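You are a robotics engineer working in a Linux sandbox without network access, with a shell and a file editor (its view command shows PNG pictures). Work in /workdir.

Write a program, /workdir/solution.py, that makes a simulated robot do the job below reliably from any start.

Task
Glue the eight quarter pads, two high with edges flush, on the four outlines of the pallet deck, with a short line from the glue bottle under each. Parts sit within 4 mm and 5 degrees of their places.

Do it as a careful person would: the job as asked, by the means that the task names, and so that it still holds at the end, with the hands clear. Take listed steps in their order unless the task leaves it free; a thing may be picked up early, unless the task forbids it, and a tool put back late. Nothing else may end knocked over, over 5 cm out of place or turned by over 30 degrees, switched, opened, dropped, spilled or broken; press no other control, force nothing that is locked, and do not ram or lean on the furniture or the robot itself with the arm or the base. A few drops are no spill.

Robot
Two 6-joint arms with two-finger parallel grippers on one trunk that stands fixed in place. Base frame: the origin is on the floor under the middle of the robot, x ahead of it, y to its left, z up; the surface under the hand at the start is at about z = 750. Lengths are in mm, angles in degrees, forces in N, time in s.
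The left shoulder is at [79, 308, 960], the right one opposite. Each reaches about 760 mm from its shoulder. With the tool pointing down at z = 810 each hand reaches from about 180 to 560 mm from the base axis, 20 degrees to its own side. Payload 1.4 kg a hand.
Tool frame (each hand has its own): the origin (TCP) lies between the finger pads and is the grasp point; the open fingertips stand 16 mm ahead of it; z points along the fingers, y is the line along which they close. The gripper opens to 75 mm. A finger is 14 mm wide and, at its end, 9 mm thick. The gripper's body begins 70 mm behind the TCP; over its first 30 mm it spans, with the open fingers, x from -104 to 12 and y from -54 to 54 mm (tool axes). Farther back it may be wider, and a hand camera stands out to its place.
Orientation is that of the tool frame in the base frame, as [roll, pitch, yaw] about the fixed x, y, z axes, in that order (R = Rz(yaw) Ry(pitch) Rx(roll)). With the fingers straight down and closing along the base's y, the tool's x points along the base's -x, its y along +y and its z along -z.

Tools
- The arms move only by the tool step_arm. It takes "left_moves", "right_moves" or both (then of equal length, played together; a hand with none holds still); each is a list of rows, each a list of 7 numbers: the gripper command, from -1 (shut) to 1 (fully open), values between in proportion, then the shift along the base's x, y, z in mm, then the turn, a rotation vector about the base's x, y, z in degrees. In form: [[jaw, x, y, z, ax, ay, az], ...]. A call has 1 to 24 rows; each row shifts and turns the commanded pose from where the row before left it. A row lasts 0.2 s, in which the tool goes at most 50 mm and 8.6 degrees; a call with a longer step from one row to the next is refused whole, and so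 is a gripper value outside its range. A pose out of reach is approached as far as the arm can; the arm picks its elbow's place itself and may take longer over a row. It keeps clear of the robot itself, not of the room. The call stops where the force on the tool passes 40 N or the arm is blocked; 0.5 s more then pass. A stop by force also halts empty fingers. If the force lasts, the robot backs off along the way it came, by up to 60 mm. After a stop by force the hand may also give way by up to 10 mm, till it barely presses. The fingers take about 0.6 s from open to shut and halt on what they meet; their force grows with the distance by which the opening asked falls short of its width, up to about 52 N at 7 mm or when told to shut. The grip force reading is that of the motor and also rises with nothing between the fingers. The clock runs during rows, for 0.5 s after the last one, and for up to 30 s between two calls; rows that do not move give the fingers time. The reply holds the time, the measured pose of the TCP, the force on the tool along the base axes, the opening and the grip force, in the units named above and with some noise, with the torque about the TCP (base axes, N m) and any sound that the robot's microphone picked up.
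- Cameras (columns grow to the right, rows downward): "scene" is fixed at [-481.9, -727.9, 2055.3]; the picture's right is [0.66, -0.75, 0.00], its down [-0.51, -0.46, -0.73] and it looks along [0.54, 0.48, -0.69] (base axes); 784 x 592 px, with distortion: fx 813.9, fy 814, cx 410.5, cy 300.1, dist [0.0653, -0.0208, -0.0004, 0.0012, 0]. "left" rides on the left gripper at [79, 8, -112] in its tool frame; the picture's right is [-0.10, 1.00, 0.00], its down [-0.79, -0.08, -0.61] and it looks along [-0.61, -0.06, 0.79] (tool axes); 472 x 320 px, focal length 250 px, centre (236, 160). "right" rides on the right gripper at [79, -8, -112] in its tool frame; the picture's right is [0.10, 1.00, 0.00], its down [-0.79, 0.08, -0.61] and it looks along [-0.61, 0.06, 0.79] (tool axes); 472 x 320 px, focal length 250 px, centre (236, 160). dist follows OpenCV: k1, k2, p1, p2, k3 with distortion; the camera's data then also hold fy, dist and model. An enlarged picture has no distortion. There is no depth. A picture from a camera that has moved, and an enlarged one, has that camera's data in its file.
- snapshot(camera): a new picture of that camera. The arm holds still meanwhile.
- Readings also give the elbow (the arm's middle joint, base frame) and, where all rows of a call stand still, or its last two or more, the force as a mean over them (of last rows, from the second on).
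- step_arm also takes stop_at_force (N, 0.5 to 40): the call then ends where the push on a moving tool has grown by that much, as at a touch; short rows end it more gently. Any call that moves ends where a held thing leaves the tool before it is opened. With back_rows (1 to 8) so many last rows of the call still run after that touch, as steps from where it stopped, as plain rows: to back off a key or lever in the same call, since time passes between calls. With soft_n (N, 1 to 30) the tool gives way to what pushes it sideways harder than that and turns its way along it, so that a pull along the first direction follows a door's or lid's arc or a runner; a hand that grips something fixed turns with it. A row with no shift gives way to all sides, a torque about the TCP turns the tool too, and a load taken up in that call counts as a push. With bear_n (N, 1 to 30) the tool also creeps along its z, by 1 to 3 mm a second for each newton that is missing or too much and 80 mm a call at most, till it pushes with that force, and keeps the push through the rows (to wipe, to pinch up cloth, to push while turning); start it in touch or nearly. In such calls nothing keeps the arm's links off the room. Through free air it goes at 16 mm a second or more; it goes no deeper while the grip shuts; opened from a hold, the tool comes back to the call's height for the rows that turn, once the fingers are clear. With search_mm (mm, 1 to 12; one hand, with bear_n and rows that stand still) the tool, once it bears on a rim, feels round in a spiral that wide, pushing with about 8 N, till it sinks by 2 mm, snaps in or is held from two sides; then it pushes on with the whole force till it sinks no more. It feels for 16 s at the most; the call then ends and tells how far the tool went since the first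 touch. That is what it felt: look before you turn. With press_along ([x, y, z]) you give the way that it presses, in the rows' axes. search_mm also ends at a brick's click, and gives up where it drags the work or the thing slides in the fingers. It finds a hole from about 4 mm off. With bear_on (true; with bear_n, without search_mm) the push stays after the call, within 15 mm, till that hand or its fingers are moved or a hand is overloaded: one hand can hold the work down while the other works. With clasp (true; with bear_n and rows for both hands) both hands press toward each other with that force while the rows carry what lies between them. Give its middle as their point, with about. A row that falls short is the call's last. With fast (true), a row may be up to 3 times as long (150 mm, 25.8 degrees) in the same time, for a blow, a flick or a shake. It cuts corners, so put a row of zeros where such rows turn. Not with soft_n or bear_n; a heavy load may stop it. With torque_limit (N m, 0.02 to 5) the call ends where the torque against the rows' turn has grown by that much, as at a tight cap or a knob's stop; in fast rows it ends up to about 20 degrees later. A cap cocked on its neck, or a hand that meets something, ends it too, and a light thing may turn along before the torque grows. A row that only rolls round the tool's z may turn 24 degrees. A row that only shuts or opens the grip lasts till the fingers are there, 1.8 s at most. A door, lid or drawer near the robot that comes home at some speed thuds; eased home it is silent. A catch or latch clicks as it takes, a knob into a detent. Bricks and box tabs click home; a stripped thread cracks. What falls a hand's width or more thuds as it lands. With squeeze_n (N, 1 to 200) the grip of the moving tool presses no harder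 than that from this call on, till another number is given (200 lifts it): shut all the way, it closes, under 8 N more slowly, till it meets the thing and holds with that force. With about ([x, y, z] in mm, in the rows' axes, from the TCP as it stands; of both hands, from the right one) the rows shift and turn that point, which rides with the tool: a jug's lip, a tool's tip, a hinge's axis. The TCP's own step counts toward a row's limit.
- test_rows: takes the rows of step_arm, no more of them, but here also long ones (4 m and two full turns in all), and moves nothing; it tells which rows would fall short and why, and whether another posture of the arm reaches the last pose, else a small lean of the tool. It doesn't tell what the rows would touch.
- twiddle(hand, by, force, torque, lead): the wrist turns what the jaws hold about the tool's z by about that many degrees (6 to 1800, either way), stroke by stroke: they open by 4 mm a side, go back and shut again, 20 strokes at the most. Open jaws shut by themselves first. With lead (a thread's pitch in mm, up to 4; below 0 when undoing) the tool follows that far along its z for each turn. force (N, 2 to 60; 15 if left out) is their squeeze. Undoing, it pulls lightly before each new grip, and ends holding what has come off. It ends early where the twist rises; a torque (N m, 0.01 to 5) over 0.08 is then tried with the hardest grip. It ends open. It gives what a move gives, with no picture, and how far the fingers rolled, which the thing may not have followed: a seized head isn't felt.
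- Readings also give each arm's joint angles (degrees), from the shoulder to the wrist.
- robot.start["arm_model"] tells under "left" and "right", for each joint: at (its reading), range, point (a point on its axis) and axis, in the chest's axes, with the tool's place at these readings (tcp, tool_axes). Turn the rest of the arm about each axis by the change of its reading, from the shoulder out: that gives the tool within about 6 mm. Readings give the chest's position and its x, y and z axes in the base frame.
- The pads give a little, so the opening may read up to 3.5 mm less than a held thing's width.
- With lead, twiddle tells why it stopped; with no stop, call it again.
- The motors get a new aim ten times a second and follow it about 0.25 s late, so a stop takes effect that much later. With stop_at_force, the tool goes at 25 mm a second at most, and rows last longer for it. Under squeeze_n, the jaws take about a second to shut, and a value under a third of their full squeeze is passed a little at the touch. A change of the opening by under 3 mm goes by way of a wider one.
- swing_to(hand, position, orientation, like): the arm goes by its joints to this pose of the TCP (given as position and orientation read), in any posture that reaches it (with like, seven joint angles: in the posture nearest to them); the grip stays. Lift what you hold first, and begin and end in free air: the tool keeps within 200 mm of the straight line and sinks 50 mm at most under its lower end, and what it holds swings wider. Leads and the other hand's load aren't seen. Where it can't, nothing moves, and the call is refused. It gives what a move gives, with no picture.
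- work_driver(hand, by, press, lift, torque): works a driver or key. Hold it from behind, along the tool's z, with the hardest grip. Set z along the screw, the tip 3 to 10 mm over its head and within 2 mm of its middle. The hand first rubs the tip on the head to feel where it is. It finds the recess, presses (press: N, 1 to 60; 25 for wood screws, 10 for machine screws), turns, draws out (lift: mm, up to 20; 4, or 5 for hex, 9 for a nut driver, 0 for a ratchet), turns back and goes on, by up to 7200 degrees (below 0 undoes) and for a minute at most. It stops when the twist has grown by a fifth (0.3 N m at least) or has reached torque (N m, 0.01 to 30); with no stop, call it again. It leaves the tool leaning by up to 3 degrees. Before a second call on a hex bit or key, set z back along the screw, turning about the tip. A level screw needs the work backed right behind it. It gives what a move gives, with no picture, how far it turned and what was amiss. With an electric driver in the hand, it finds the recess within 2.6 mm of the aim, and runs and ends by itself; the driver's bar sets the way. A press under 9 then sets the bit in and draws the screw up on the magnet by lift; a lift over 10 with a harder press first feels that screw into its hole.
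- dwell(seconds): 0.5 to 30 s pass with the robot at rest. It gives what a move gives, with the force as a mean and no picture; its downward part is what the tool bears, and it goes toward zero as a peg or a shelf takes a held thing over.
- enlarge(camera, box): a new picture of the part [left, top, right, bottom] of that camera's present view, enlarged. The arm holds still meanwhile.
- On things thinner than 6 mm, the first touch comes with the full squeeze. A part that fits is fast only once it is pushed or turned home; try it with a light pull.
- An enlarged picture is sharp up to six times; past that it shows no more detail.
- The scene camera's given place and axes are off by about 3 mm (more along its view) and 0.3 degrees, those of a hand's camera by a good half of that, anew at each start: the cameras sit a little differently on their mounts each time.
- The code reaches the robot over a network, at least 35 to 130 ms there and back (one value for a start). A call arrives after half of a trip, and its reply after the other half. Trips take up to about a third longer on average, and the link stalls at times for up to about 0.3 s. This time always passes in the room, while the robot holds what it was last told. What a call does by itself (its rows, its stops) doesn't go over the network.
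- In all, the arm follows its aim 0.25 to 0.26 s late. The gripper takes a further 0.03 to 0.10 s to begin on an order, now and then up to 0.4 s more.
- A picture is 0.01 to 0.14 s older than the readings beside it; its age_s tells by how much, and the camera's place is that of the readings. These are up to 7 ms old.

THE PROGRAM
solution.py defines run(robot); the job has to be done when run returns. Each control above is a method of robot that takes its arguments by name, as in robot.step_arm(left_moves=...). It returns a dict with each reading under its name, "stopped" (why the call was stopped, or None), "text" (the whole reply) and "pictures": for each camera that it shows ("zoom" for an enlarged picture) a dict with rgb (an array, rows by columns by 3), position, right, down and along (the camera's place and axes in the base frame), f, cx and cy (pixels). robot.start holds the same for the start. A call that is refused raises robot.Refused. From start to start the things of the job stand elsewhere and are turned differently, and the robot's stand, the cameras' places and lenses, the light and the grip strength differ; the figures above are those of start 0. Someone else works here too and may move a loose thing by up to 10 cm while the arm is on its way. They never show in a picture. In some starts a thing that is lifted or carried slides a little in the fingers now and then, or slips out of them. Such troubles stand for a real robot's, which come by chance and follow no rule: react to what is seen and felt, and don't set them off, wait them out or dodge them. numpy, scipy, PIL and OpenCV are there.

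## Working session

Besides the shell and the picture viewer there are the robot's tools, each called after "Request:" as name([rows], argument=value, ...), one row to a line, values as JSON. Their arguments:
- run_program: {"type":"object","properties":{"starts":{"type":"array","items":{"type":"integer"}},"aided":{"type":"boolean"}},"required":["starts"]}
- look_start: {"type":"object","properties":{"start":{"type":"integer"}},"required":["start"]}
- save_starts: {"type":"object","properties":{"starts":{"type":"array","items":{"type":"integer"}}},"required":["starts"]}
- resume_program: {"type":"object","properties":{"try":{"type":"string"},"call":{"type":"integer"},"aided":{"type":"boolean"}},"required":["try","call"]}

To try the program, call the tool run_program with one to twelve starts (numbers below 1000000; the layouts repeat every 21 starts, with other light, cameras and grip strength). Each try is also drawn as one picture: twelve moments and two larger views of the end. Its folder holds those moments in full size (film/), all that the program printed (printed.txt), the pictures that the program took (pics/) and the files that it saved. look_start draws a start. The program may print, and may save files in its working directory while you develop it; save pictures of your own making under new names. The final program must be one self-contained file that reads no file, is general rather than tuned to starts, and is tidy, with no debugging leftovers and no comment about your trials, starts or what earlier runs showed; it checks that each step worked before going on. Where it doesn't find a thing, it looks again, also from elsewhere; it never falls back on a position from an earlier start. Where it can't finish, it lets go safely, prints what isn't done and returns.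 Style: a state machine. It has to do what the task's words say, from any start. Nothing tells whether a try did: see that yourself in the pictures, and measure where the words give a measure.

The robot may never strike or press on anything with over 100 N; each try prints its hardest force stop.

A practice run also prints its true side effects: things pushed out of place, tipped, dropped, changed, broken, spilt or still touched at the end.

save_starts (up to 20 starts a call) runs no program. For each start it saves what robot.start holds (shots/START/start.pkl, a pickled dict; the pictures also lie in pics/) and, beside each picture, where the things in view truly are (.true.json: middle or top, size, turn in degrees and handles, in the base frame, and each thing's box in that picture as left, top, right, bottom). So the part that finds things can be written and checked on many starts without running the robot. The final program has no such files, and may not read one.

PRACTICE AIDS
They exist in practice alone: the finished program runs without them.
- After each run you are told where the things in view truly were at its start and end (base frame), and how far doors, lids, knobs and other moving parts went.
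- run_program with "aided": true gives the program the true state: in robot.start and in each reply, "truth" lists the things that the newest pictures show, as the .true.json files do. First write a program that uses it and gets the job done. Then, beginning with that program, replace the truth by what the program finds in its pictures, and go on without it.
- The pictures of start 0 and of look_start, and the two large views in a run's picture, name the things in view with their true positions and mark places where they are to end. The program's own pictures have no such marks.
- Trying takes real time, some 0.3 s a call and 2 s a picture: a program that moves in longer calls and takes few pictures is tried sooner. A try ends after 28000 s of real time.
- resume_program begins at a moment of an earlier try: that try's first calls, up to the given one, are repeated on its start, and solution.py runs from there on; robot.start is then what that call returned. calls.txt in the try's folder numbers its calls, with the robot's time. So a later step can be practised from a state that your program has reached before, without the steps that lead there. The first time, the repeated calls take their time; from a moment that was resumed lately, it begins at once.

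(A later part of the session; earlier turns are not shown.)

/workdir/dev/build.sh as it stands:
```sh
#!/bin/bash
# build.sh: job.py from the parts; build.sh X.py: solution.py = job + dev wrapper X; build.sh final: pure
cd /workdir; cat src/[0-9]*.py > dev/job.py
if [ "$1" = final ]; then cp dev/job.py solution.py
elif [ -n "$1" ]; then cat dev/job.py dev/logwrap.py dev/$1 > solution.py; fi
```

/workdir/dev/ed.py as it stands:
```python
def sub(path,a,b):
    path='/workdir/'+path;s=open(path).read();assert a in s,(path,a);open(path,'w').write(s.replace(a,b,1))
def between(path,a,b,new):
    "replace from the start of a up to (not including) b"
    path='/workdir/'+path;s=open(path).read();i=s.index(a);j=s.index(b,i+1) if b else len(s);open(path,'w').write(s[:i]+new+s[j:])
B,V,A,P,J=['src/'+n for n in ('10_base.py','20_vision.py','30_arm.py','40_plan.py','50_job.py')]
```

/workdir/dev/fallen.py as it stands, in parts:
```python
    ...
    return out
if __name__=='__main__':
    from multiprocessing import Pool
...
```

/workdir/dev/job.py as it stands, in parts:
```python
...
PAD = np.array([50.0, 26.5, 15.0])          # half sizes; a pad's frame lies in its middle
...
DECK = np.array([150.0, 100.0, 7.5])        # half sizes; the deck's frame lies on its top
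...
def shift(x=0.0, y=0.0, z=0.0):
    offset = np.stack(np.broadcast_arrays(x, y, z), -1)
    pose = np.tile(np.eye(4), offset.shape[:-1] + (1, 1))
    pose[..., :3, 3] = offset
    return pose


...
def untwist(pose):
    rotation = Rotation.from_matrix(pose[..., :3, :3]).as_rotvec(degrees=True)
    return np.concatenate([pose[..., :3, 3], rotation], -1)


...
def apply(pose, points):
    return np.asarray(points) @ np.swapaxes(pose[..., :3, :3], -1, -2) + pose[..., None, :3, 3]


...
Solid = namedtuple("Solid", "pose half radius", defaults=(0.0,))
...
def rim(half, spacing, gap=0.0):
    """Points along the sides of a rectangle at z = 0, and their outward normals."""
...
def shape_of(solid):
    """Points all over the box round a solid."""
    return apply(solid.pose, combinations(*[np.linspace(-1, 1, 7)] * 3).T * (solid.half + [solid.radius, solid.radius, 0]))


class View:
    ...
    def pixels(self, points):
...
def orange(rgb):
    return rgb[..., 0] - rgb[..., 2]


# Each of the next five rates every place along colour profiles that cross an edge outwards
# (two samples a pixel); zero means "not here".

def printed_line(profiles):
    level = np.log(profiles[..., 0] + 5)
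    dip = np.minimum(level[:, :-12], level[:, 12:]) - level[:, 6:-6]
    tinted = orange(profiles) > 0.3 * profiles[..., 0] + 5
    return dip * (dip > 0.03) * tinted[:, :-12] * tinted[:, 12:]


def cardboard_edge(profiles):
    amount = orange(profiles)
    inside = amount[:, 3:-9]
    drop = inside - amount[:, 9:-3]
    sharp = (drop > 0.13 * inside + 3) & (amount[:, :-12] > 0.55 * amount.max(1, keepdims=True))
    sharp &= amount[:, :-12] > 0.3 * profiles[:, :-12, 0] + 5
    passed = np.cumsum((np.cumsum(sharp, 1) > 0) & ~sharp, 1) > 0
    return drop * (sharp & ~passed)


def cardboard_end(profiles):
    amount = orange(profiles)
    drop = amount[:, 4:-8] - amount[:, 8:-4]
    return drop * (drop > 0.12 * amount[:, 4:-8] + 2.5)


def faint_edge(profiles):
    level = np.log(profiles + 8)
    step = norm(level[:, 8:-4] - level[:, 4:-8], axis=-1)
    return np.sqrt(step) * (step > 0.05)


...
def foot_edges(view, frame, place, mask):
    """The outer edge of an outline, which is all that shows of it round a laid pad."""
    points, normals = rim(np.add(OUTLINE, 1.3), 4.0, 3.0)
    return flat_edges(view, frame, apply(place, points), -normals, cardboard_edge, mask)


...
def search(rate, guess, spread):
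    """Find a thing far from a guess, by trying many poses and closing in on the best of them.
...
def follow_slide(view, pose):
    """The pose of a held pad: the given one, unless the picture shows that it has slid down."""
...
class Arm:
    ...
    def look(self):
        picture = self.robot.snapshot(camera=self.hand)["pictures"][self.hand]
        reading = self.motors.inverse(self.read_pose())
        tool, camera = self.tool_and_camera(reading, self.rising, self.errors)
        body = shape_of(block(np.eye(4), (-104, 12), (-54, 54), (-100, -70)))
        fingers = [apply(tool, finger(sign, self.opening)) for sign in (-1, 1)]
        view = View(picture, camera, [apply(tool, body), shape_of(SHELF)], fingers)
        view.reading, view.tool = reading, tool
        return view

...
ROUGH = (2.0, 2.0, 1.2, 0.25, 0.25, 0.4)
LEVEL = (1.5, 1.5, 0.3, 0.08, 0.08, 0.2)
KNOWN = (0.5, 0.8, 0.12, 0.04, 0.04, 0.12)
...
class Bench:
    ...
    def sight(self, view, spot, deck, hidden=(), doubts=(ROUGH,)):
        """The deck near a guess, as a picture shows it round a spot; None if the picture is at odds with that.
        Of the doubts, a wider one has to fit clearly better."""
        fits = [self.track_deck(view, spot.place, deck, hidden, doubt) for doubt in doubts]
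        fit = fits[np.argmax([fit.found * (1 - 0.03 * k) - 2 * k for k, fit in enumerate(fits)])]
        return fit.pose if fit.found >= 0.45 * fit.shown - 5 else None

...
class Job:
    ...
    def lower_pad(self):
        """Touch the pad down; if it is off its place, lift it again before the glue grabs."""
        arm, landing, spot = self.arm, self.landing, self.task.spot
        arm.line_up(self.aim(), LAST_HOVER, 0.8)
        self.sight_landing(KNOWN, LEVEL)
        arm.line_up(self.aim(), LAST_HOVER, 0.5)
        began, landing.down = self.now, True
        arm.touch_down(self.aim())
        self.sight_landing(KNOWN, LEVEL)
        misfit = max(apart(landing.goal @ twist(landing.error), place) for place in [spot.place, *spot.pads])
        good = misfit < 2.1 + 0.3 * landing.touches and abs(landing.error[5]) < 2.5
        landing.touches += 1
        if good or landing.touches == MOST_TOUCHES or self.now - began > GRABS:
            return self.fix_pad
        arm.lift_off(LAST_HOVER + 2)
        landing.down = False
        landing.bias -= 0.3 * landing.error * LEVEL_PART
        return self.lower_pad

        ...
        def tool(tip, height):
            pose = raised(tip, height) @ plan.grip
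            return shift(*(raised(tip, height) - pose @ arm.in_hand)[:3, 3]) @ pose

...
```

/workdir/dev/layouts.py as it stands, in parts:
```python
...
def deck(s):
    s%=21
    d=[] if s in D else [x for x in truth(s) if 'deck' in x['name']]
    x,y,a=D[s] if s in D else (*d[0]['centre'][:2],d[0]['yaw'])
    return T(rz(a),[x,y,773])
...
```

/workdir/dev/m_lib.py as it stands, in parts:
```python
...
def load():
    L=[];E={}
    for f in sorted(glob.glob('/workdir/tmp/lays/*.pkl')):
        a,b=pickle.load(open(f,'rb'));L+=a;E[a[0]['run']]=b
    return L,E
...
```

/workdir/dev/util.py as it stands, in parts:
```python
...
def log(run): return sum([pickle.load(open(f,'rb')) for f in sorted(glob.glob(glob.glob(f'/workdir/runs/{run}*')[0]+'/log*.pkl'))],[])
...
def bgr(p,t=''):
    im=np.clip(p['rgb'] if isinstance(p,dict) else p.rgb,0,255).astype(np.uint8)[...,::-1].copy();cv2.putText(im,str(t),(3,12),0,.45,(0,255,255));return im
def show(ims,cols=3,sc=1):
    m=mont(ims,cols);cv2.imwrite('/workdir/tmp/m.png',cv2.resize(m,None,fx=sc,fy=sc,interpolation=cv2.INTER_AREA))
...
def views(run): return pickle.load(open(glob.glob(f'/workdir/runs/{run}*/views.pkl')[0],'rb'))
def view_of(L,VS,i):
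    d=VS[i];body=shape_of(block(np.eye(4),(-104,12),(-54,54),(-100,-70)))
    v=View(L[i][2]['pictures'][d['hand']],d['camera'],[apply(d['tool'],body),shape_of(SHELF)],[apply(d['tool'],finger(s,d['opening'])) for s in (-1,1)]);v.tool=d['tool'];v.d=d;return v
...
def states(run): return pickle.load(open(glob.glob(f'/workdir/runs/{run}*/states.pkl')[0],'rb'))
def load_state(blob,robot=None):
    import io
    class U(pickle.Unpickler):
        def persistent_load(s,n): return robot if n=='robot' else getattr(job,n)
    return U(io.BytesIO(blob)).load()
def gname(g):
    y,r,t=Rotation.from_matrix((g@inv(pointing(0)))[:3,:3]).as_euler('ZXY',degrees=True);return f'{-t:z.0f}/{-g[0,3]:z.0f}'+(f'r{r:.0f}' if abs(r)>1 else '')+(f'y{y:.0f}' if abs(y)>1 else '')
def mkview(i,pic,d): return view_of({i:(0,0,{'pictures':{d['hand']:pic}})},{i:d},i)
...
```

```bash
cd /workdir; awk '$1>570 && $1<653' runs/052_start105/trace.txt | cut -c1-170; sed -n 1,80p dev/util.py
```

```text
 573.2 #287 == return_bottle left
 576.6 #289   hand [ 2.1  -0.04 -1.33 -0.36  2.15 -0.09] 40.8 (29, 29)
 588.0 #297   hand [ 4.85  0.21  1.4  -0.3   0.45 -0.16] 40.8 (35, 35)
 592.0 #300 == inspect_glue left
 595.3 #302   sight [-1.5  0.4  0.1 -0.1  0.  -0. ] 279 293 err 
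 595.3 #302   glue 57 413
 597.5 #304   sight [-2.   0.2 -0.1  0.   0.   0.2] 202 204 err 
 597.5 #304   glue 57 409
 600.2 #306   sight [-0.5  0.6  1.  -0.  -0.2  0.2] 224 233 err 
 600.2 #306   glue 60 418
 600.2 #306 == pick left [ 361. -150.] t-20 b12 r0 y-0 -> 0 28
 617.5 #317 == gauge_pad left
 617.5 #318   hand [ 1.9   0.35 -2.62 -0.19  1.17 -0.08] 52.3 (48, 60)
 617.5 #318 == bring_pad left
 621.6 #320   sight [ 2.5  0.1 -0.1  0.   0.   0. ] 68 92 err [ 3.44  0.28 40.45  0.11 -0.24 -0.22]
 623.9 #322   sight [ 2.8  0.1 -0.1  0.   0.   0. ] 57 70 err [ 0.74 -1.59 11.6  -1.15 -0.05  0.16]
 628.4 #326 == lower_pad left
 630.4 #329   sight [ 2.7 -0.3 -0.1 -0.  -0.   0. ] 54 69 err [ 0.14 -1.77  3.41 -0.55  0.39  0.1 ]
 635.1 #334   sight [ 2.5  0.5 -0.1 -0.   0.  -0. ] 55 68 err [-0.08  1.   -0.63  0.13  0.35  0.23]
 635.1 #334 == fix_pad left
 648.7 #339 laid 0 [ 0.08 -1.   45.    0.    0.    0.23]
 648.7 #339 == check_pad left
 648.7 #340   sight [-1.7 -0.1 -0.1 -0.   0.  -0. ] 66 80 err 
 652.0 #342   sight [-1.1 -0.1  1.2 -0.1  0.   0. ] 93 112 err 
 652.0 #342 == pick left [501. 380.] t-0 b-0 r0 y-0 -> 2 2
import pickle,time,sys,glob,numpy as np,cv2,layouts
sys.path.insert(0,'/workdir/tmp');from mont import mont
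import job
from job import *
np.set_printoptions(precision=2,suppress=True,linewidth=170)
def log(run): return sum([pickle.load(open(f,'rb')) for f in sorted(glob.glob(glob.glob(f'/workdir/runs/{run}*')[0]+'/log*.pkl'))],[])
def snaps(L): return [(i,k['camera'],r['pictures'][k['camera']]) for i,(n,k,r) in enumerate(L) if n=='snapshot']
def bgr(p,t=''):
    im=np.clip(p['rgb'] if isinstance(p,dict) else p.rgb,0,255).astype(np.uint8)[...,::-1].copy();cv2.putText(im,str(t),(3,12),0,.45,(0,255,255));return im
def show(ims,cols=3,sc=1):
    m=mont(ims,cols);cv2.imwrite('/workdir/tmp/m.png',cv2.resize(m,None,fx=sc,fy=sc,interpolation=cv2.INTER_AREA))
def dots(im,v,P,c=(0,255,0)):
    for u in v.pixels(P).reshape(-1,2): cv2.circle(im,(int(u[0]*16),int(u[1]*16)),8,c,-1,cv2.LINE_8,4)
class Fake:
    def __init__(s,L): s.start=L[0][2];s.L=L
    def snapshot(s,camera): return s.L[s.i][2]
def view_at(arm,L,i):
    arm.robot.i=i;arm.reply=[x[2] for x in L[:i] if 'time_s' in x[2]][-1];return arm.look()
def rpose(r,h):
    p=shift(*r[f'{h}_position']);p[:3,:3]=Rotation.from_euler('xyz',r[f'{h}_orientation'],degrees=True).as_matrix();return p
def joints(L,h):
    "per step_arm call of hand h: index, aims per row (joint), reading after"
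    c=Chain(1 if h=='left' else -1);aim=rpose(L[0][2],h);out=[]
    for i,(n,k,r) in enumerate(L):
        if n=='step_arm' and f'{h}_moves' in k and 'text' in r:
            A=[]
            m=re.search(r'out of reach.*?row (\d+)',r['text'])
            for row in k[f'{h}_moves'][:int(m[1]) if m else 24]:
                t=twist([0,0,0,*row[4:]])@aim;t[:3,3]=aim[:3,3]+row[1:4];aim=t;A.append(aim)
            out.append((i,c.inverse(np.array(A)),c.inverse(rpose(r,h)),r))
            if r['stopped']: aim=rpose(r,h)
    return out
def views(run): return pickle.load(open(glob.glob(f'/workdir/runs/{run}*/views.pkl')[0],'rb'))
def view_of(L,VS,i):
    d=VS[i];body=shape_of(block(np.eye(4),(-104,12),(-54,54),(-100,-70)))
    v=View(L[i][2]['pictures'][d['hand']],d['camera'],[apply(d['tool'],body),shape_of(SHELF)],[apply(d['tool'],finger(s,d['opening'])) for s in (-1,1)]);v.tool=d['tool'];v.d=d;return v
def plot(series,t='',w=600,h=120):
    im=np.full((h,w,3),255,np.uint8);lo=min(np.min(s) for s in series);hi=max(np.max(s) for s in series)+1e-6
    for s,c in zip(series,((200,0,0),(0,0,220),(0,150,0))):
        P=np.c_[np.linspace(4,w-4,len(s)),h-5-(np.array(s)-lo)/(hi-lo)*(h-10)].astype(np.int32);cv2.polylines(im,[P],False,c,1)
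        for p in P: cv2.circle(im,tuple(map(int,p)),1,c,-1)
    cv2.putText(im,f'{t} {lo:.1f}..{hi:.1f}',(w//2-40,12),0,.42,(0,0,0));im[-1]=0;return im
def states(run): return pickle.load(open(glob.glob(f'/workdir/runs/{run}*/states.pkl')[0],'rb'))
def load_state(blob,robot=None):
    import io
    class U(pickle.Unpickler):
        def persistent_load(s,n): return robot if n=='robot' else getattr(job,n)
    return U(io.BytesIO(blob)).load()
def gname(g):
    y,r,t=Rotation.from_matrix((g@inv(pointing(0)))[:3,:3]).as_euler('ZXY',degrees=True);return f'{-t:z.0f}/{-g[0,3]:z.0f}'+(f'r{r:.0f}' if abs(r)>1 else '')+(f'y{y:.0f}' if abs(y)>1 else '')
def mkview(i,pic,d): return view_of({i:(0,0,{'pictures':{d['hand']:pic}})},{i:d},i)
def pics_by_call(run):
    "call number -> png of an untraced run"
    D=glob.glob(f'/workdir/runs/{run}*')[0]
    calls=[int(l.split()[0]) for l in open(D+'/calls.txt') if l.split()[3]=='snapshot']
    return dict(zip(calls,[f for f in sorted(glob.glob(D+'/pics/*.png')) if '/000_' not in f]))
def show_calls(run,lo,hi,cols=3,sc=1):
    ims=[]
    for c,f in pics_by_call(run).items():
        if lo<=c<=hi:
            im=cv2.imread(f);cv2.putText(im,str(c),(3,14),0,.5,(0,255,255));ims.append(im)
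    show(ims,cols,sc)
```

```bash
cd /workdir/dev; cat > t57.py <<'EOF'
from util import *
import sys
run=sys.argv[1];L=log(run);VS=views(run);ims=[]
for i in map(int,sys.argv[2:]):
    v=view_of(L,VS,i);im=cv2.resize(bgr(v,i),None,fx=1.5,fy=1.5,interpolation=cv2.INTER_CUBIC);d=v.d
    def dd(P,c):
        for u in v.pixels(P).reshape(-1,2): cv2.circle(im,(int(((u[0]+.5)*1.5-.5)*16),int(((u[1]+.5)*1.5-.5)*16)),10,c,-1,cv2.LINE_AA,4)
    if d['in_hand'] is not None: dd(apply(v.tool@d['in_hand']@shift(z=15),rim(PAD,9.0)[0]),(0,255,0))
    for sp in d['pads']:
        if sp: dd(apply(d['deck']@sp[-1]@shift(z=15),rim(PAD,9.0)[0]),(255,0,0))
    dd(apply(d['deck'],rim(DECK,12.0)[0]),(0,0,255))
    ims.append(im)
show(ims,2)
EOF
python t57.py 052_start105 318 320 334 340
```

```text
(no output)
```

View /workdir/tmp/m.png

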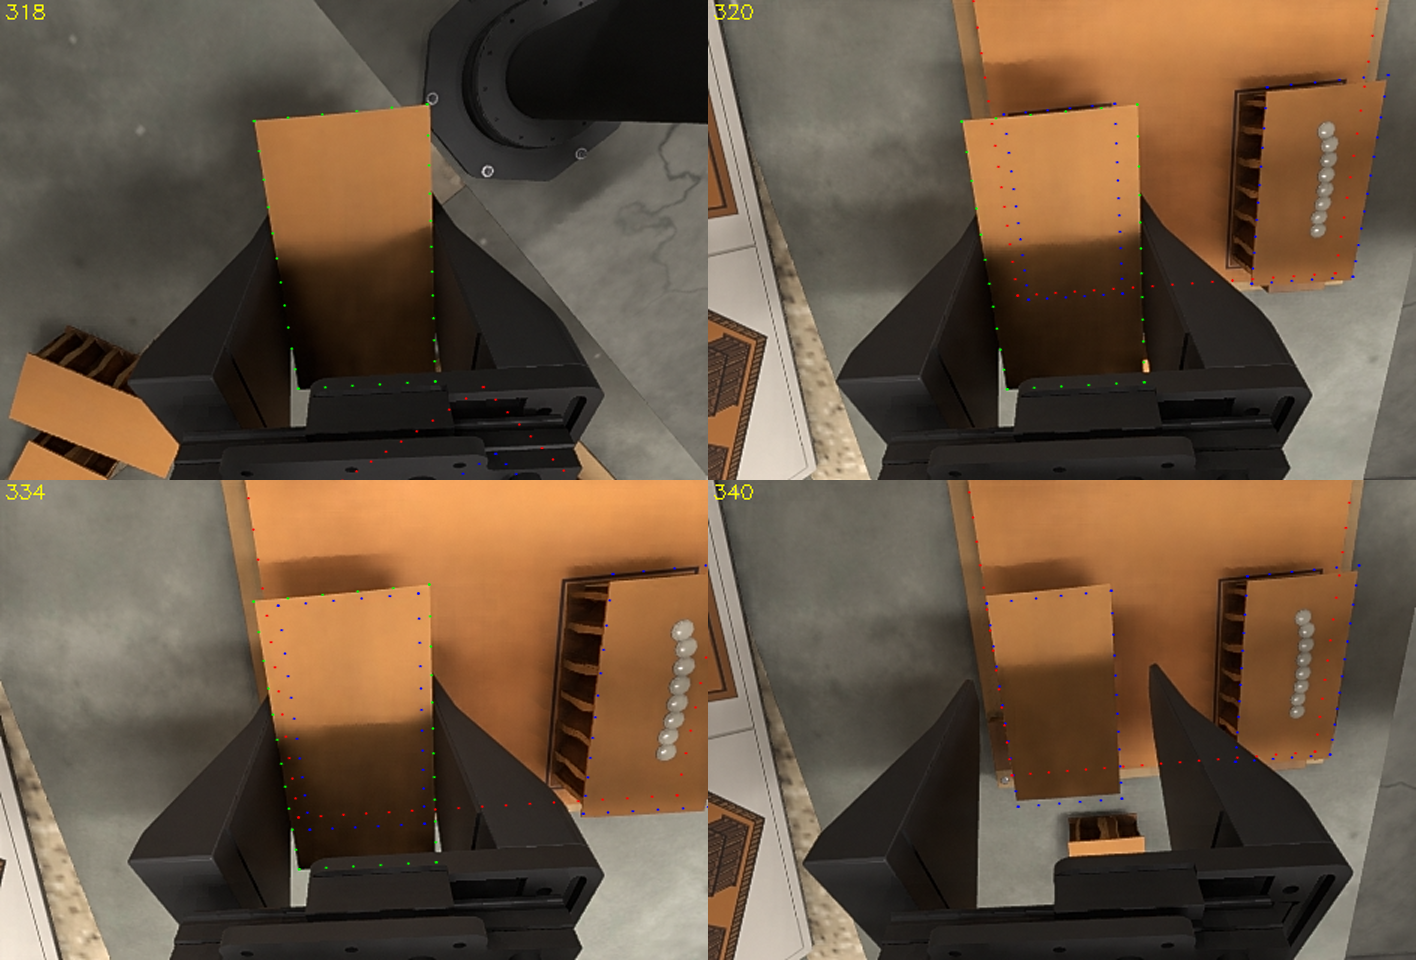

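```bash
cd /workdir/dev; ls ../runs/052_start105/film | head -30; ls ../runs/052_start105/pics | head -5; du -sh ../runs; df -h /workdir | tail -1; ls -d ../runs/*/ | wc -l; ls ../runs/*/views.pkl | cut -d/ -f3 | cut -d_ -f1 | uniq -c | tr '\n' ' '
cat > sightdbg.py <<'EOF'
from util import *
def bench_at(run,i,ST=None):
    ST=ST or states(run);k=max(k for k in ST if k<i);J=load_state(ST[k][1]);return J,ST[k][0]
def draw_fit(v,b,spot,deck,hidden,doubts,sc=3,box=None,t=''):
    rec=[];tk=job.track
    def tr(view,pose,model,*a):
        f=tk(view,pose,model,*a);rec.append((f,model));return f
    job.track=tr;r=b.sight(v,spot,deck,hidden,doubts);job.track=tk
    f,model=rec[int(np.argmax([f.found*(1-.03*k)-2*k for k,(f,_) in enumerate(rec)]))]
    im=cv2.resize(bgr(v),None,fx=sc,fy=sc,interpolation=cv2.INTER_CUBIC)
    for e in model(f.pose):
        c={'faint_edge':(255,0,0),'cardboard_edge':(0,255,0),'printed_line':(0,255,255)}.get(e.respond.__name__,(255,0,255))
        for u in v.pixels(apply(f.pose,e.points)) if len(e.points) else []: cv2.circle(im,(int(((u[0]+.5)*sc-.5)*16),int(((u[1]+.5)*sc-.5)*16)),22,c,-1,cv2.LINE_AA,4)
    if box: im=im[int(box[1]*sc):int(box[3]*sc),int(box[0]*sc):int(box[2]*sc)].copy()
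    e=None if r is None else untwist(inv(b.deck@spot.place)@r@spot.place).round(1)
    cv2.putText(im,f'{t} {e} {f.found}/{f.shown}',(3,14),0,.5,(0,255,255));return im
if __name__=='__main__':
    run=sys.argv[1];L=log(run);VS=views(run);ims=[];ST=states(run)
    for i in map(int,sys.argv[2:]):
        J,name=bench_at(run,i,ST);v=view_of(L,VS,i);b=J.bench
        hid=[shape_of(Solid(v.tool@v.d['in_hand'],PAD+1))] if v.d['in_hand'] is not None else []
        ims.append(draw_fit(v,b,J.task.spot,b.deck,hid,(LEVEL,ROUGH),2,(130,0,472,260),i))
    show(ims,2)
EOF
python sightdbg.py 052_start105 320 334
```

```text
00_0s.png
01_43s.png
02_69s.png
03_117s.png
04_170s.png
05_214s.png
06_301s.png
07_380s.png
08_539s.png
09_742s.png
10_827s.png
11_918s.png
000_left.json
000_left.png
000_right.json
000_right.png
000_scene.json
11G	../runs
/dev/vda        252G   14G   68G  17% /
172
      1 015       4 018       2 020       8 021       6 022       4 025       1 026      11 027      12 028       1 029       1 030       8 031       1 032       3 036      12 037       1 038       1 039       1 040      12 041      12 042       8 043       1 045       6 050       2 051      12 052 
```

View /workdir/tmp/m.png

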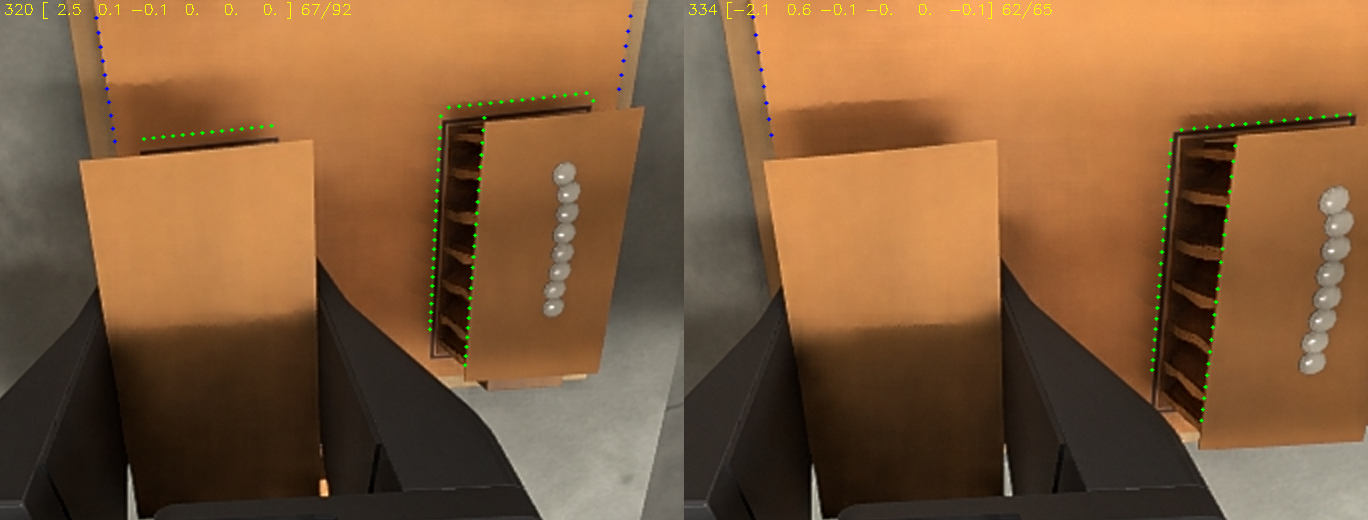

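```bash
cd /workdir/dev; cat > land_collect.py <<'EOF'
from util import *
import os
out=[]
for D in sorted(sum([glob.glob(f'/workdir/runs/{r}_*') for r in sys.argv[2:]],[])):
    run=os.path.basename(D)
    if not os.path.exists(D+'/views.pkl'): continue
    L=sum([pickle.load(open(f,'rb')) for f in sorted(glob.glob(D+'/log*.pkl'))],[]);VS=pickle.load(open(D+'/views.pkl','rb'));ST=pickle.load(open(D+'/states.pkl','rb'))
    ks=sorted(ST);cur=None;gauge=None
    for k,k2 in zip(ks,ks[1:]+[10**9]):
        name=ST[k][0];vs=[(i,L[i][2]['pictures'][VS[i]['hand']],VS[i]) for i in sorted(VS) if k<i<=k2]
        if name=='gauge_pad': gauge=vs
        if name=='bring_pad': cur=dict(run=run,blob=ST[k][1],gauge=gauge,views=vs,check=[],laid=None);out.append(cur)
        elif name=='lower_pad' and cur: cur['views']+=vs
        elif name=='check_pad' and cur: cur['check']=vs;cur['after']=ST[k][1];cur=None
pickle.dump(out,open(f'/workdir/tmp/{sys.argv[1]}.pkl','wb'));print(len(out),sum(len(o['views']) for o in out))
EOF
time python land_collect.py land 041 042 043 052; ls -la ../tmp/land.pkl; free -g | head -2
cat > t58.py <<'EOF'
import glob,re,numpy as np
from collections import Counter
T=[];acc=[]
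for f in sorted(glob.glob('/workdir/runs/04[123]_*/trace.txt')+glob.glob('/workdir/runs/05[2-9]_*/trace.txt')):
    n=0;last=None;errs=[]
    for l in open(f):
        if '== bring_pad' in l: n=0;errs=[]
        if '== lower_pad' in l:
            if n: errs.append(last)
            n+=1
        m=re.search(r'err \[(.*)\]',l)
        if m: last=np.array(m[1].split(),float)
        if '== fix_pad' in l: errs.append(last)
        m=re.search(r'laid (\d) \[(.*)\]',l)
        if m: e=np.array(m[2].split(),float);T.append((n,np.hypot(*e[:2]),np.hypot(*errs[0][:2]),f.split('/')[3],l.split()[1],e[2]))
print(len(T),sorted(Counter(t[0] for t in T).items()))
for k,name in ((1,'final'),(2,'first')): print(name,np.percentile([t[k] for t in T],[25,50,75,90,97,100]).round(2))
print([(t[3],t[4],t[0],round(t[1],1)) for t in T if t[1]>2.2])
EOF
python t58.py
```

```text
321 1298
-rw-r--r-- 1 agent agent 896461858 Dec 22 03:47 ../tmp/land.pkl
               total        used        free      shared  buff/cache   available
Mem:               3           0           1           0           1           3
288 [(1, 275), (2, 12), (3, 1)]
final [0.44 0.73 1.12 1.56 1.89 2.53]
first [0.44 0.74 1.18 1.74 2.42 4.77]
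[('042_start80', '#569', 3, np.float64(2.5))]
real	0m9.805s
user	0m2.538s
sys	0m3.807s
```

```bash
cd /workdir/dev; cat > land_lib.py <<'EOF'
from sightdbg import *
D=pickle.load(open('/workdir/tmp/land.pkl','rb'))
def seq(o,upto=None):
    "deck offsets at the spot along one landing"
    J=load_state(o['blob']);b=J.bench;spot=J.task.spot;deck=b.deck;res=[]
    for k,(i,pic,d) in enumerate(o['views']):
        v=mkview(i,pic,d);hid=[shape_of(Solid(v.tool@follow_slide(v,v.tool@d['in_hand'])*0+v.tool@d['in_hand'],PAD+1))] if 0 else [shape_of(Solid(follow_slide(v,v.tool@d['in_hand']),PAD+1))]
        doubts=(LEVEL,ROUGH) if k==0 else (KNOWN,LEVEL)
        if upto==k: return v,b,spot,deck,hid,doubts
        rec=[];tk=job.track
        def tr(*a): rec.append(tk(*a));return rec[-1]
        job.track=tr;r=b.sight(v,spot,deck,hid,doubts);job.track=tk
        if r is not None: deck=r
        f=max(rec,key=lambda f:f.found)
        res.append([*untwist(inv(b.deck@spot.place)@deck@spot.place),f.found,f.shown,r is not None])
    return np.array(res)
EOF
cat > t59.py <<'EOF'
from land_lib import *
def make(share,least):
    def foot(profiles):
        amount=orange(profiles);inside=amount[:,3:-9];drop=(inside-amount[:,9:-3])/(np.maximum(inside,0)+8)
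        lit=(amount[:,:-12]>0.3*profiles[:,:-12,0]+5)
        sharp=lit&(drop>np.maximum(least,share*(drop*lit).max(1,keepdims=True)))
        passed=np.cumsum((np.cumsum(sharp,1)>0)&~sharp,1)>0
        return (inside-amount[:,9:-3])*(sharp&~passed)
    return foot
R={}
t=time.time();R['old']=[seq(o) for o in D];print(time.time()-t)
fe=job.foot_edges
for name,(sh,le) in dict(a=(0.5,0.2),b=(0.6,0.3)).items():
    f=make(sh,le);job.foot_edges=lambda *a:fe(*a)._replace(respond=f)
    R[name]=[seq(o) for o in D]
pickle.dump(R,open('/workdir/tmp/R.pkl','wb'))
for n,r in R.items():
    last=np.array([x[-1] for x in r]);d=last[:,:2]-np.array([x[-1,:2] for x in R['old']])
    print(n,'found',last[:,6].sum()/last[:,7].sum(),'fail',sum((x[:,8]==0).sum() for x in r),'sd',last[:,:3].std(0),'mean d',d.mean(0),'diff>0.8:',[(k,d[k].round(1)) for k in np.flatnonzero(np.abs(d).max(1)>0.8)])
EOF
time python t59.py
```

```text
Traceback (most recent call last):
  File "/workdir/dev/t59.py", line 11, in <module>
    t=time.time();R['old']=[seq(o) for o in D];print(time.time()-t)
                            ~~~^^^
  File "/workdir/dev/land_lib.py", line 7, in seq
    v=mkview(i,pic,d);hid=[shape_of(Solid(v.tool@follow_slide(v,v.tool@d['in_hand'])*0+v.tool@d['in_hand'],PAD+1))] if 0 else [shape_of(Solid(follow_slide(v,v.tool@d['in_hand']),PAD+1))]
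                                                                                                                                                             ~~~~~~^~~~~~~~~~~~~
ValueError: matmul: Input operand 1 does not have enough dimensions (has 0, gufunc core with signature (n?,k),(k,m?)->(n?,m?) requires 1)

real	3m6.472s
user	3m3.894s
sys	0m1.602s
```

```bash
cd /workdir/dev; cat > land_lib.py <<'EOF'
import os;os.environ['OMP_NUM_THREADS']=os.environ['OPENBLAS_NUM_THREADS']='1'
from sightdbg import *
import multiprocessing as mp
cv2.setNumThreads(1)
D=pickle.load(open('/workdir/tmp/land.pkl','rb'))
def prep(o):
    out=[]
    for i,pic,d in o['views']:
        if d['in_hand'] is None: break
        v=mkview(i,pic,d);v.hid=[shape_of(Solid(follow_slide(v,v.tool@d['in_hand']),PAD+1))];v.i=i;out.append(v)
    return out
def seq(o,vs,upto=None):
    "deck offsets at the spot along one landing"
    J=load_state(o['blob']);b=J.bench;spot=J.task.spot;deck=b.deck;res=[]
    for k,v in enumerate(vs):
        doubts=(LEVEL,ROUGH) if k==0 else (KNOWN,LEVEL)
        if upto==k: return v,b,spot,deck,v.hid,doubts
        rec=[];tk=job.track
        def tr(*a): rec.append(tk(*a));return rec[-1]
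        job.track=tr;r=b.sight(v,spot,deck,v.hid,doubts);job.track=tk
        if r is not None: deck=r
        f=max(rec,key=lambda f:f.found)
        res.append([*untwist(inv(b.deck@spot.place)@deck@spot.place),f.found,f.shown,r is not None])
    return np.array(res)
def _one(k):
    vs=prep(D[k]);out={}
    for n,setup in _V.items(): setup();out[n]=seq(D[k],vs)
    return out
def compare(V,which=None):
    global _V;_V=V;which=list(range(len(D))) if which is None else which
    with mp.Pool(2) as p: rs=p.map(_one,which,8)
    which=[k for k,r in zip(which,rs) if len(r[list(V)[0]])];rs=[r for r in rs if len(r[list(V)[0]])]
    R={n:[r[n] for r in rs] for n in V};pickle.dump((which,R),open('/workdir/tmp/R.pkl','wb'));ref=np.array([x[-1,:2] for x in R[list(V)[0]]])
    for n,r in R.items():
        last=np.array([x[-1] for x in r]);d=last[:,:2]-ref
        print(n,'found %.3f'%(last[:,6].sum()/last[:,7].sum()),'fail',sum((x[:,8]==0).sum() for x in r),'sd',last[:,:3].std(0),'mean d',d.mean(0),'diff>0.8:',' '.join(f'{which[k]}:{d[k].round(1)}' for k in np.flatnonzero(np.abs(d).max(1)>0.8)))
EOF
cat > t59.py <<'EOF'
from land_lib import *
def make(share,least):
    def foot(profiles):
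        amount=orange(profiles);inside=amount[:,3:-9];drop=(inside-amount[:,9:-3])/(np.maximum(inside,0)+8)
        lit=(amount[:,:-12]>0.3*profiles[:,:-12,0]+5)
        sharp=lit&(drop>np.maximum(least,share*(drop*lit).max(1,keepdims=True)))
        passed=np.cumsum((np.cumsum(sharp,1)>0)&~sharp,1)>0
        return (inside-amount[:,9:-3])*(sharp&~passed)
    return foot
fe=job.foot_edges
def use(f): return lambda:setattr(job,'foot_edges',fe if f is None else lambda *a:fe(*a)._replace(respond=f))
compare(dict(old=use(None),a=use(make(.5,.2)),b=use(make(.6,.3))))
EOF
time timeout 570 python t59.py
```

```text
old found 0.911 fail 0 sd [1.32 1.1  0.56] mean d [0. 0.] diff>0.8: 
a found 0.907 fail 0 sd [1.3  1.08 0.55] mean d [ 0.   -0.01] diff>0.8: 14:[1.  0.2] 54:[1.2 0.4] 133:[ 0.5 -1.5] 150:[ 0.7 -1. ] 253:[-4.6  0. ]
b found 0.877 fail 0 sd [1.29 1.08 0.55] mean d [-0.   -0.01] diff>0.8: 14:[2.4 0.1] 86:[-0.5  0.9] 119:[-5.3 -0.3] 133:[ 0.1 -1.5] 253:[-4.7  0. ] 304:[0.9 1.6] 311:[ 3.9 -0.1]
real	7m54.381s
user	15m19.494s
sys	0m2.020s
```

```bash
cd /workdir/dev; cat > t60.py <<'EOF'
from land_lib import *
src=open('t59.py').read().split('compare(')[0];exec(src)
which,R=pickle.load(open('/workdir/tmp/R.pkl','rb'));ims=[]
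for k in map(int,sys.argv[1:]):
    print(k,D[k]['run'],[(n,R[n][which.index(k)][:,[0,1,6,7]].round(1).tolist()[::3]) for n in R])
    vs=prep(D[k]);use(make(.5,.2))();a=seq(D[k],vs,len(vs)-1)
    ims.append(draw_fit(*a,1.45,(0,0,472,270),k))
show(ims,2)
EOF
python t60.py 14 54 133 150 119 311
```

```text
14 041_start49 [('old', [[-0.3, -0.9, 60.0, 66.0], [-3.7, -3.2, 58.0, 63.0]]), ('a', [[-0.0, -0.9, 59.0, 66.0], [2.5, -3.3, 50.0, 59.0]]), ('b', [[0.3, -0.8, 52.0, 66.0], [3.1, -3.3, 48.0, 56.0]])]
54 041_start66 [('old', [[-1.6, 1.0, 49.0, 73.0], [-0.8, 0.0, 64.0, 73.0]]), ('a', [[0.1, 0.2, 48.0, 74.0], [0.4, 0.4, 53.0, 75.0]]), ('b', [[-1.2, 1.1, 47.0, 72.0], [-0.4, -0.2, 52.0, 72.0]])]
133 042_start82 [('old', [[-0.3, -0.0, 46.0, 63.0], [-1.0, 4.1, 43.0, 71.0]]), ('a', [[-0.4, -0.0, 45.0, 62.0], [-0.4, 2.6, 39.0, 69.0]]), ('b', [[-0.3, -0.0, 44.0, 62.0], [-0.8, 2.5, 39.0, 69.0]])]
150 042_start84 [('old', [[-3.2, 1.6, 77.0, 83.0], [-3.8, 0.7, 86.0, 103.0]]), ('a', [[-2.5, 0.7, 74.0, 83.0], [-3.1, -0.3, 71.0, 100.0]]), ('b', [[-2.5, 0.8, 58.0, 83.0], [-3.2, -0.1, 67.0, 100.0]])]
119 042_start80 [('old', [[0.6, 1.5, 47.0, 66.0], [-1.1, 1.6, 50.0, 78.0], [3.0, 0.8, 52.0, 84.0]]), ('a', [[0.5, 1.5, 47.0, 66.0], [-1.1, 1.6, 50.0, 78.0], [3.0, 0.7, 52.0, 84.0]]), ('b', [[-1.4, 2.8, 39.0, 64.0], [-1.9, 1.0, 54.0, 80.0], [-2.5, 0.4, 41.0, 66.0]])]
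311 052_start112 [('old', [[-1.2, -0.3, 61.0, 62.0], [-2.6, -1.1, 62.0, 63.0]]), ('a', [[-1.2, -0.3, 61.0, 62.0], [-1.6, -1.2, 56.0, 64.0]]), ('b', [[-0.9, -0.4, 56.0, 63.0], [-1.7, -1.1, 43.0, 65.0]])]
```

View /workdir/tmp/m.png

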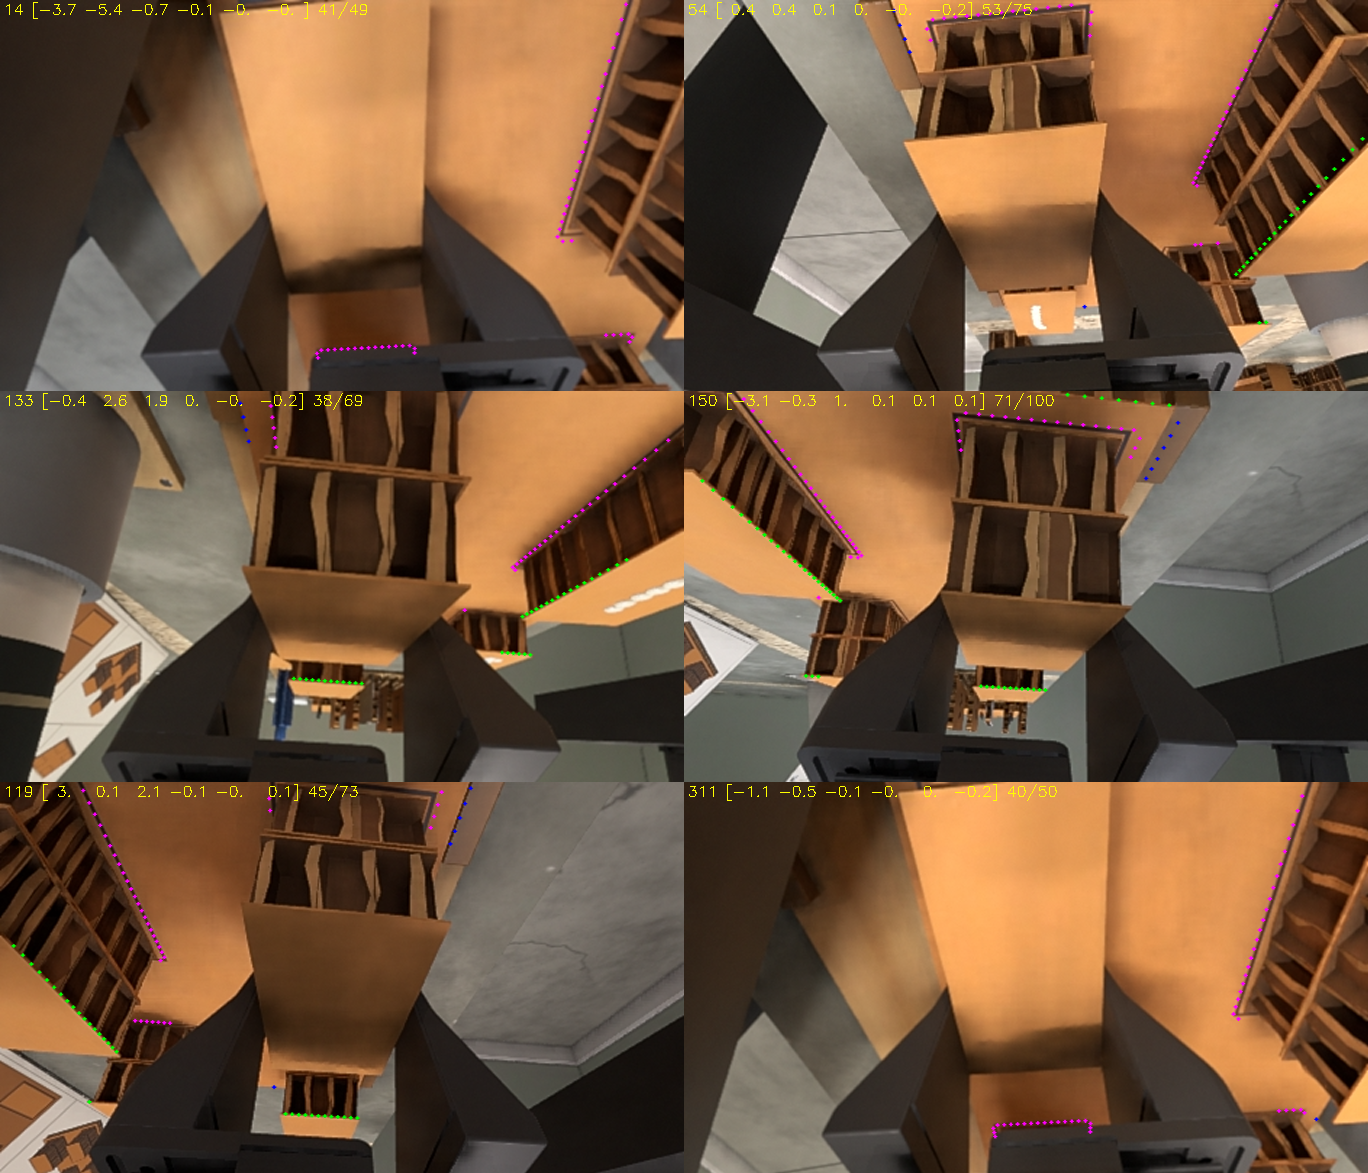

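```bash
cd /workdir; f=$(ls shots/*/pics/*left*.true.json | head -1); python -c "
import json,sys;d=json.load(open('$f'));print(str(d)[:700])"; cat dev/logwrap.py; cat dev/e_truth.py | head -20; grep -l truth dev/*.py | tr '\n' ' '
```

```text
{'time_s': 0.0, 'things': [{'name': 'quarter pad', 'centre': [353.0, -152.0, 765.0], 'size': [100.0, 53.0, 30.0], 'yaw': 53.0, 'tilt': 0, 'foot_top_z': [750.0, 780.0]}, {'name': 'quarter pad', 'centre': [382.0, 396.0, 765.0], 'size': [100.0, 53.0, 30.0], 'yaw': -126.0, 'tilt': 0, 'foot_top_z': [750.0, 780.0], 'box': [193, 78, 274, 152]}, {'name': 'quarter pad', 'centre': [452.0, -242.0, 765.0], 'size': [100.0, 53.0, 30.0], 'yaw': 92.0, 'tilt': 0, 'foot_top_z': [750.0, 780.0]}, {'name': 'quarter pad', 'centre': [637.0, 153.0, 765.0], 'size': [100.0, 53.0, 30.0], 'yaw': 180.0, 'tilt': 0, 'foot_top_z': [750.0, 780.0]}, {'name': 'quarter pad', 'centre': [550.0, -166.0, 765.0], 'size': [100.0, 53


import pickle as _pickle
np.set_printoptions(precision=2, suppress=True, linewidth=170)
class Logged:
    def __init__(s, robot):
        s.rb = robot; s.start = robot.start; s.Refused = robot.Refused; s.log = [('start', {}, robot.start)]
    def __getattr__(s, name):
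        def call(**k):
            try: r = getattr(s.rb, name)(**k)
            except s.rb.Refused as e:
                s.log.append((name, k, {'refused': str(e)})); raise
            s.log.append((name, k, r)); return r
        return call
    def save(s):
        for k in range(0,len(s.log),200): _pickle.dump(s.log[k:k+200], open('log.pkl' if not k else f'log{k:04d}.pkl', 'wb'))

def main(job):
    job.state();job.look_at(job.bench.deck,spans=(400,480),afresh=True)
dev/b_collect.py dev/b_test.py dev/dropdata.py dev/e_bond.py dev/e_bond2.py dev/fallen.py dev/g_collect.py dev/g_show.py dev/g_test.py dev/l_collect.py dev/l_test.py dev/l_test2.py dev/l_test4.py dev/layouts.py dev/lib0.py dev/m_collect.py dev/reach.py dev/s_test.py dev/t10.py dev/t11.py dev/t19.py dev/t23.py dev/t41.py dev/t43.py dev/t44.py dev/t45.py dev/t49.py dev/t50.py dev/t52.py dev/t54.py dev/t56.py dev/t6.py dev/t7.py dev/x_far.py dev/x_plate.py 
```

```bash
cd /workdir/dev; cat > t61.py <<'EOF'
from land_lib import *
from collections import Counter,defaultdict
which,R=pickle.load(open('/workdir/tmp/R.pkl','rb'));G=defaultdict(list);Ly=defaultdict(list)
for n,k in enumerate(which):
    J=load_state(D[k]['blob']);r=R['a'][n];lay=len(J.task.spot.pads);g=gname(J.task.grip)
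    G[(g,lay)].append((np.ptp(r[1:,0]) if len(r)>1 else 0,r[-1,6]));s=int(D[k]['run'].split('start')[1])%21
    Ly[s].append(g if abs(int(g.split('/')[0]))>=20 or g.endswith('-20') else '')
for g in sorted(G,key=lambda g:(int(g[0].split('/')[0]),g)): a=np.array(G[g]);print(g,len(a),'x range %.1f max %.1f'%(a[:,0].mean(),a[:,0].max()),'found %.0f'%a[:,1].mean())
print({s:round(np.mean([bool(x) for x in v]),2) for s,v in sorted(Ly.items())})
ims=[]
for k in (14,133):
    v=prep(D[k])[-1];im=bgr(v);im[(v.free==0)]//=2;im[...,2][v.free==0]+=60;ims.append(im)
show(ims,2,1.4)
EOF
python t61.py
```

```text
('-20/0', 0) 1 x range 0.5 max 0.5 found 80
('-20/0', 1) 1 x range 0.5 max 0.5 found 68
('-20/12', 1) 2 x range 0.7 max 0.9 found 64
('-10/-20', 0) 3 x range 0.1 max 0.3 found 82
('-10/0', 0) 9 x range 0.6 max 1.1 found 66
('-10/0', 1) 6 x range 0.6 max 0.8 found 85
('-10/24', 1) 1 x range 1.0 max 1.0 found 88
('0/-20', 0) 3 x range 2.4 max 6.2 found 43
('0/0', 0) 63 x range 0.6 max 1.6 found 81
('0/0', 1) 49 x range 0.8 max 1.6 found 91
('0/12', 0) 4 x range 0.6 max 1.2 found 104
('0/12', 1) 4 x range 0.8 max 1.0 found 113
('10/-20', 1) 1 x range 0.4 max 0.4 found 36
('10/0', 0) 27 x range 0.6 max 1.9 found 109
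('10/0', 1) 25 x range 0.9 max 2.4 found 74
('10/12', 0) 6 x range 0.7 max 1.4 found 109
('10/12', 1) 3 x range 0.9 max 1.7 found 121
('10/24', 0) 2 x range 0.5 max 0.7 found 87
('20/0', 0) 3 x range 1.1 max 1.6 found 179
('20/0', 1) 7 x range 2.0 max 4.1 found 60
('20/12', 0) 10 x range 0.6 max 1.2 found 129
('20/12', 1) 4 x range 0.8 max 1.1 found 118
('20/24', 0) 1 x range 0.8 max 0.8 found 75
('20/24', 1) 1 x range 0.2 max 0.2 found 91
('28/0', 0) 4 x range 0.7 max 1.2 found 113
('28/0', 1) 9 x range 0.7 max 1.9 found 65
('28/12', 0) 2 x range 0.9 max 1.0 found 146
('28/12', 1) 4 x range 1.6 max 3.1 found 80
('28/24', 0) 3 x range 0.6 max 1.0 found 106
('35/-20', 1) 1 x range 0.8 max 0.8 found 57
('35/0', 0) 4 x range 0.5 max 1.0 found 80
('35/0', 1) 13 x range 0.4 max 0.9 found 62
('35/12', 0) 10 x range 0.9 max 1.3 found 100
('35/12', 1) 8 x range 0.9 max 1.5 found 86
('35/24', 0) 3 x range 1.4 max 2.1 found 120
('35/24', 1) 5 x range 0.9 max 2.0 found 97
{0: np.float64(0.42), 1: np.float64(0.28), 2: np.float64(0.45), 3: np.float64(0.62), 4: np.float64(0.56), 5: np.float64(0.22), 6: np.float64(0.12), 7: np.float64(0.25), 8: np.float64(0.36), 9: np.float64(0.25), 10: np.float64(0.38), 11: np.float64(0.5), 12: np.float64(0.25), 13: np.float64(0.25), 15: np.float64(0.12), 16: np.float64(0.0), 17: np.float64(0.5), 18: np.float64(0.38), 19: np.float64(0.25), 20: np.float64(0.12)}
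```

View /workdir/tmp/m.png

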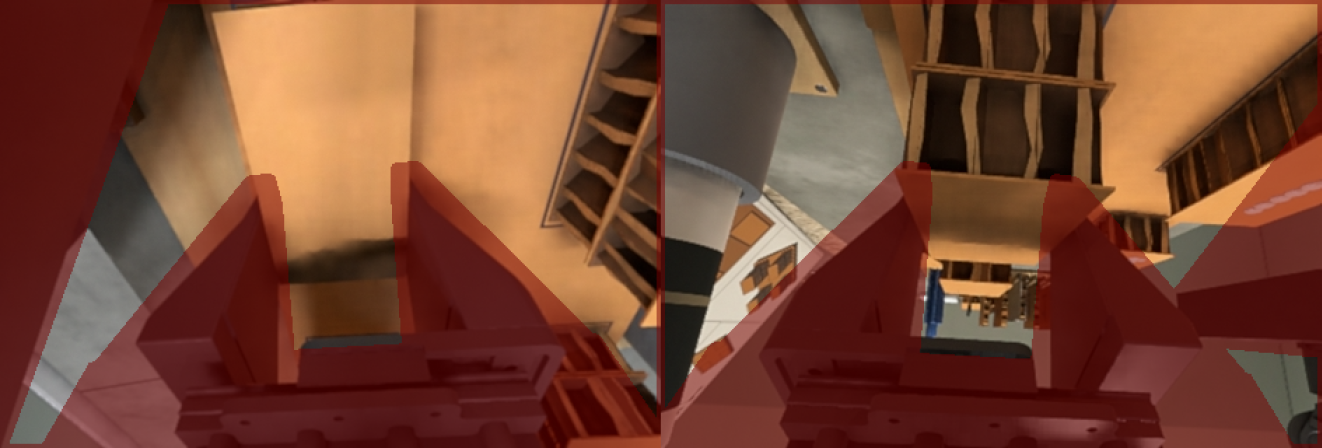

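```bash
cd /workdir/dev; cat > e.py <<'EOF'
from ed import *
sub(A,'(-104, 12), (-54, 54), (-100, -70)))','(-104, 14), (-54, 54), (-100, -66)))')
sub('dev/util.py','(-104,12),(-54,54),(-100,-70)','(-104,14),(-54,54),(-100,-66)')
sub(V,'''# Each of the next five''','''# Each of the next six''')
sub(V,'''def cardboard_edge(profiles):
    amount = orange(profiles)
    inside = amount[:, 3:-9]
    drop = inside - amount[:, 9:-3]
    sharp = (drop > 0.13 * inside + 3) & (amount[:, :-12] > 0.55 * amount.max(1, keepdims=True))
    sharp &= amount[:, :-12] > 0.3 * profiles[:, :-12, 0] + 5
    passed = np.cumsum((np.cumsum(sharp, 1) > 0) & ~sharp, 1) > 0
    return drop * (sharp & ~passed)
''','''def cardboard_edge(profiles):
    amount = orange(profiles)
    inside = amount[:, 3:-9]
    drop = inside - amount[:, 9:-3]
    sharp = (drop > 0.13 * inside + 3) & (amount[:, :-12] > 0.55 * amount.max(1, keepdims=True))
    return drop * first_run(sharp & (amount[:, :-12] > 0.3 * profiles[:, :-12, 0] + 5))


def dark_border(profiles):
    amount = orange(profiles)
    drop = (amount[:, 3:-9] - amount[:, 9:-3]) * (amount[:, :-12] > 0.3 * profiles[:, :-12, 0] + 5)
    depth = drop / (np.abs(amount[:, 3:-9]) + 8)
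    return drop * first_run(depth > np.maximum(0.17, 0.42 * depth.max(1, keepdims=True)))
''')
sub(V,'''# Each of the next six''','''def first_run(marks):
    """In each row, the first unbroken run of marks."""
    return marks & (np.cumsum((np.cumsum(marks, 1) > 0) & ~marks, 1) == 0)


# Each of the next six''')
sub(V,'apply(place, points), -normals, cardboard_edge, mask)','apply(place, points), -normals, dark_border, mask)')
sub(J,'misfit < 2.1 + 0.3 * landing.touches','misfit < 1.8 + 0.3 * landing.touches')
EOF
PYTHONPATH=. python e.py; ./build.sh x_run.py; python t61.py >/dev/null
```

```text
(no output)
```

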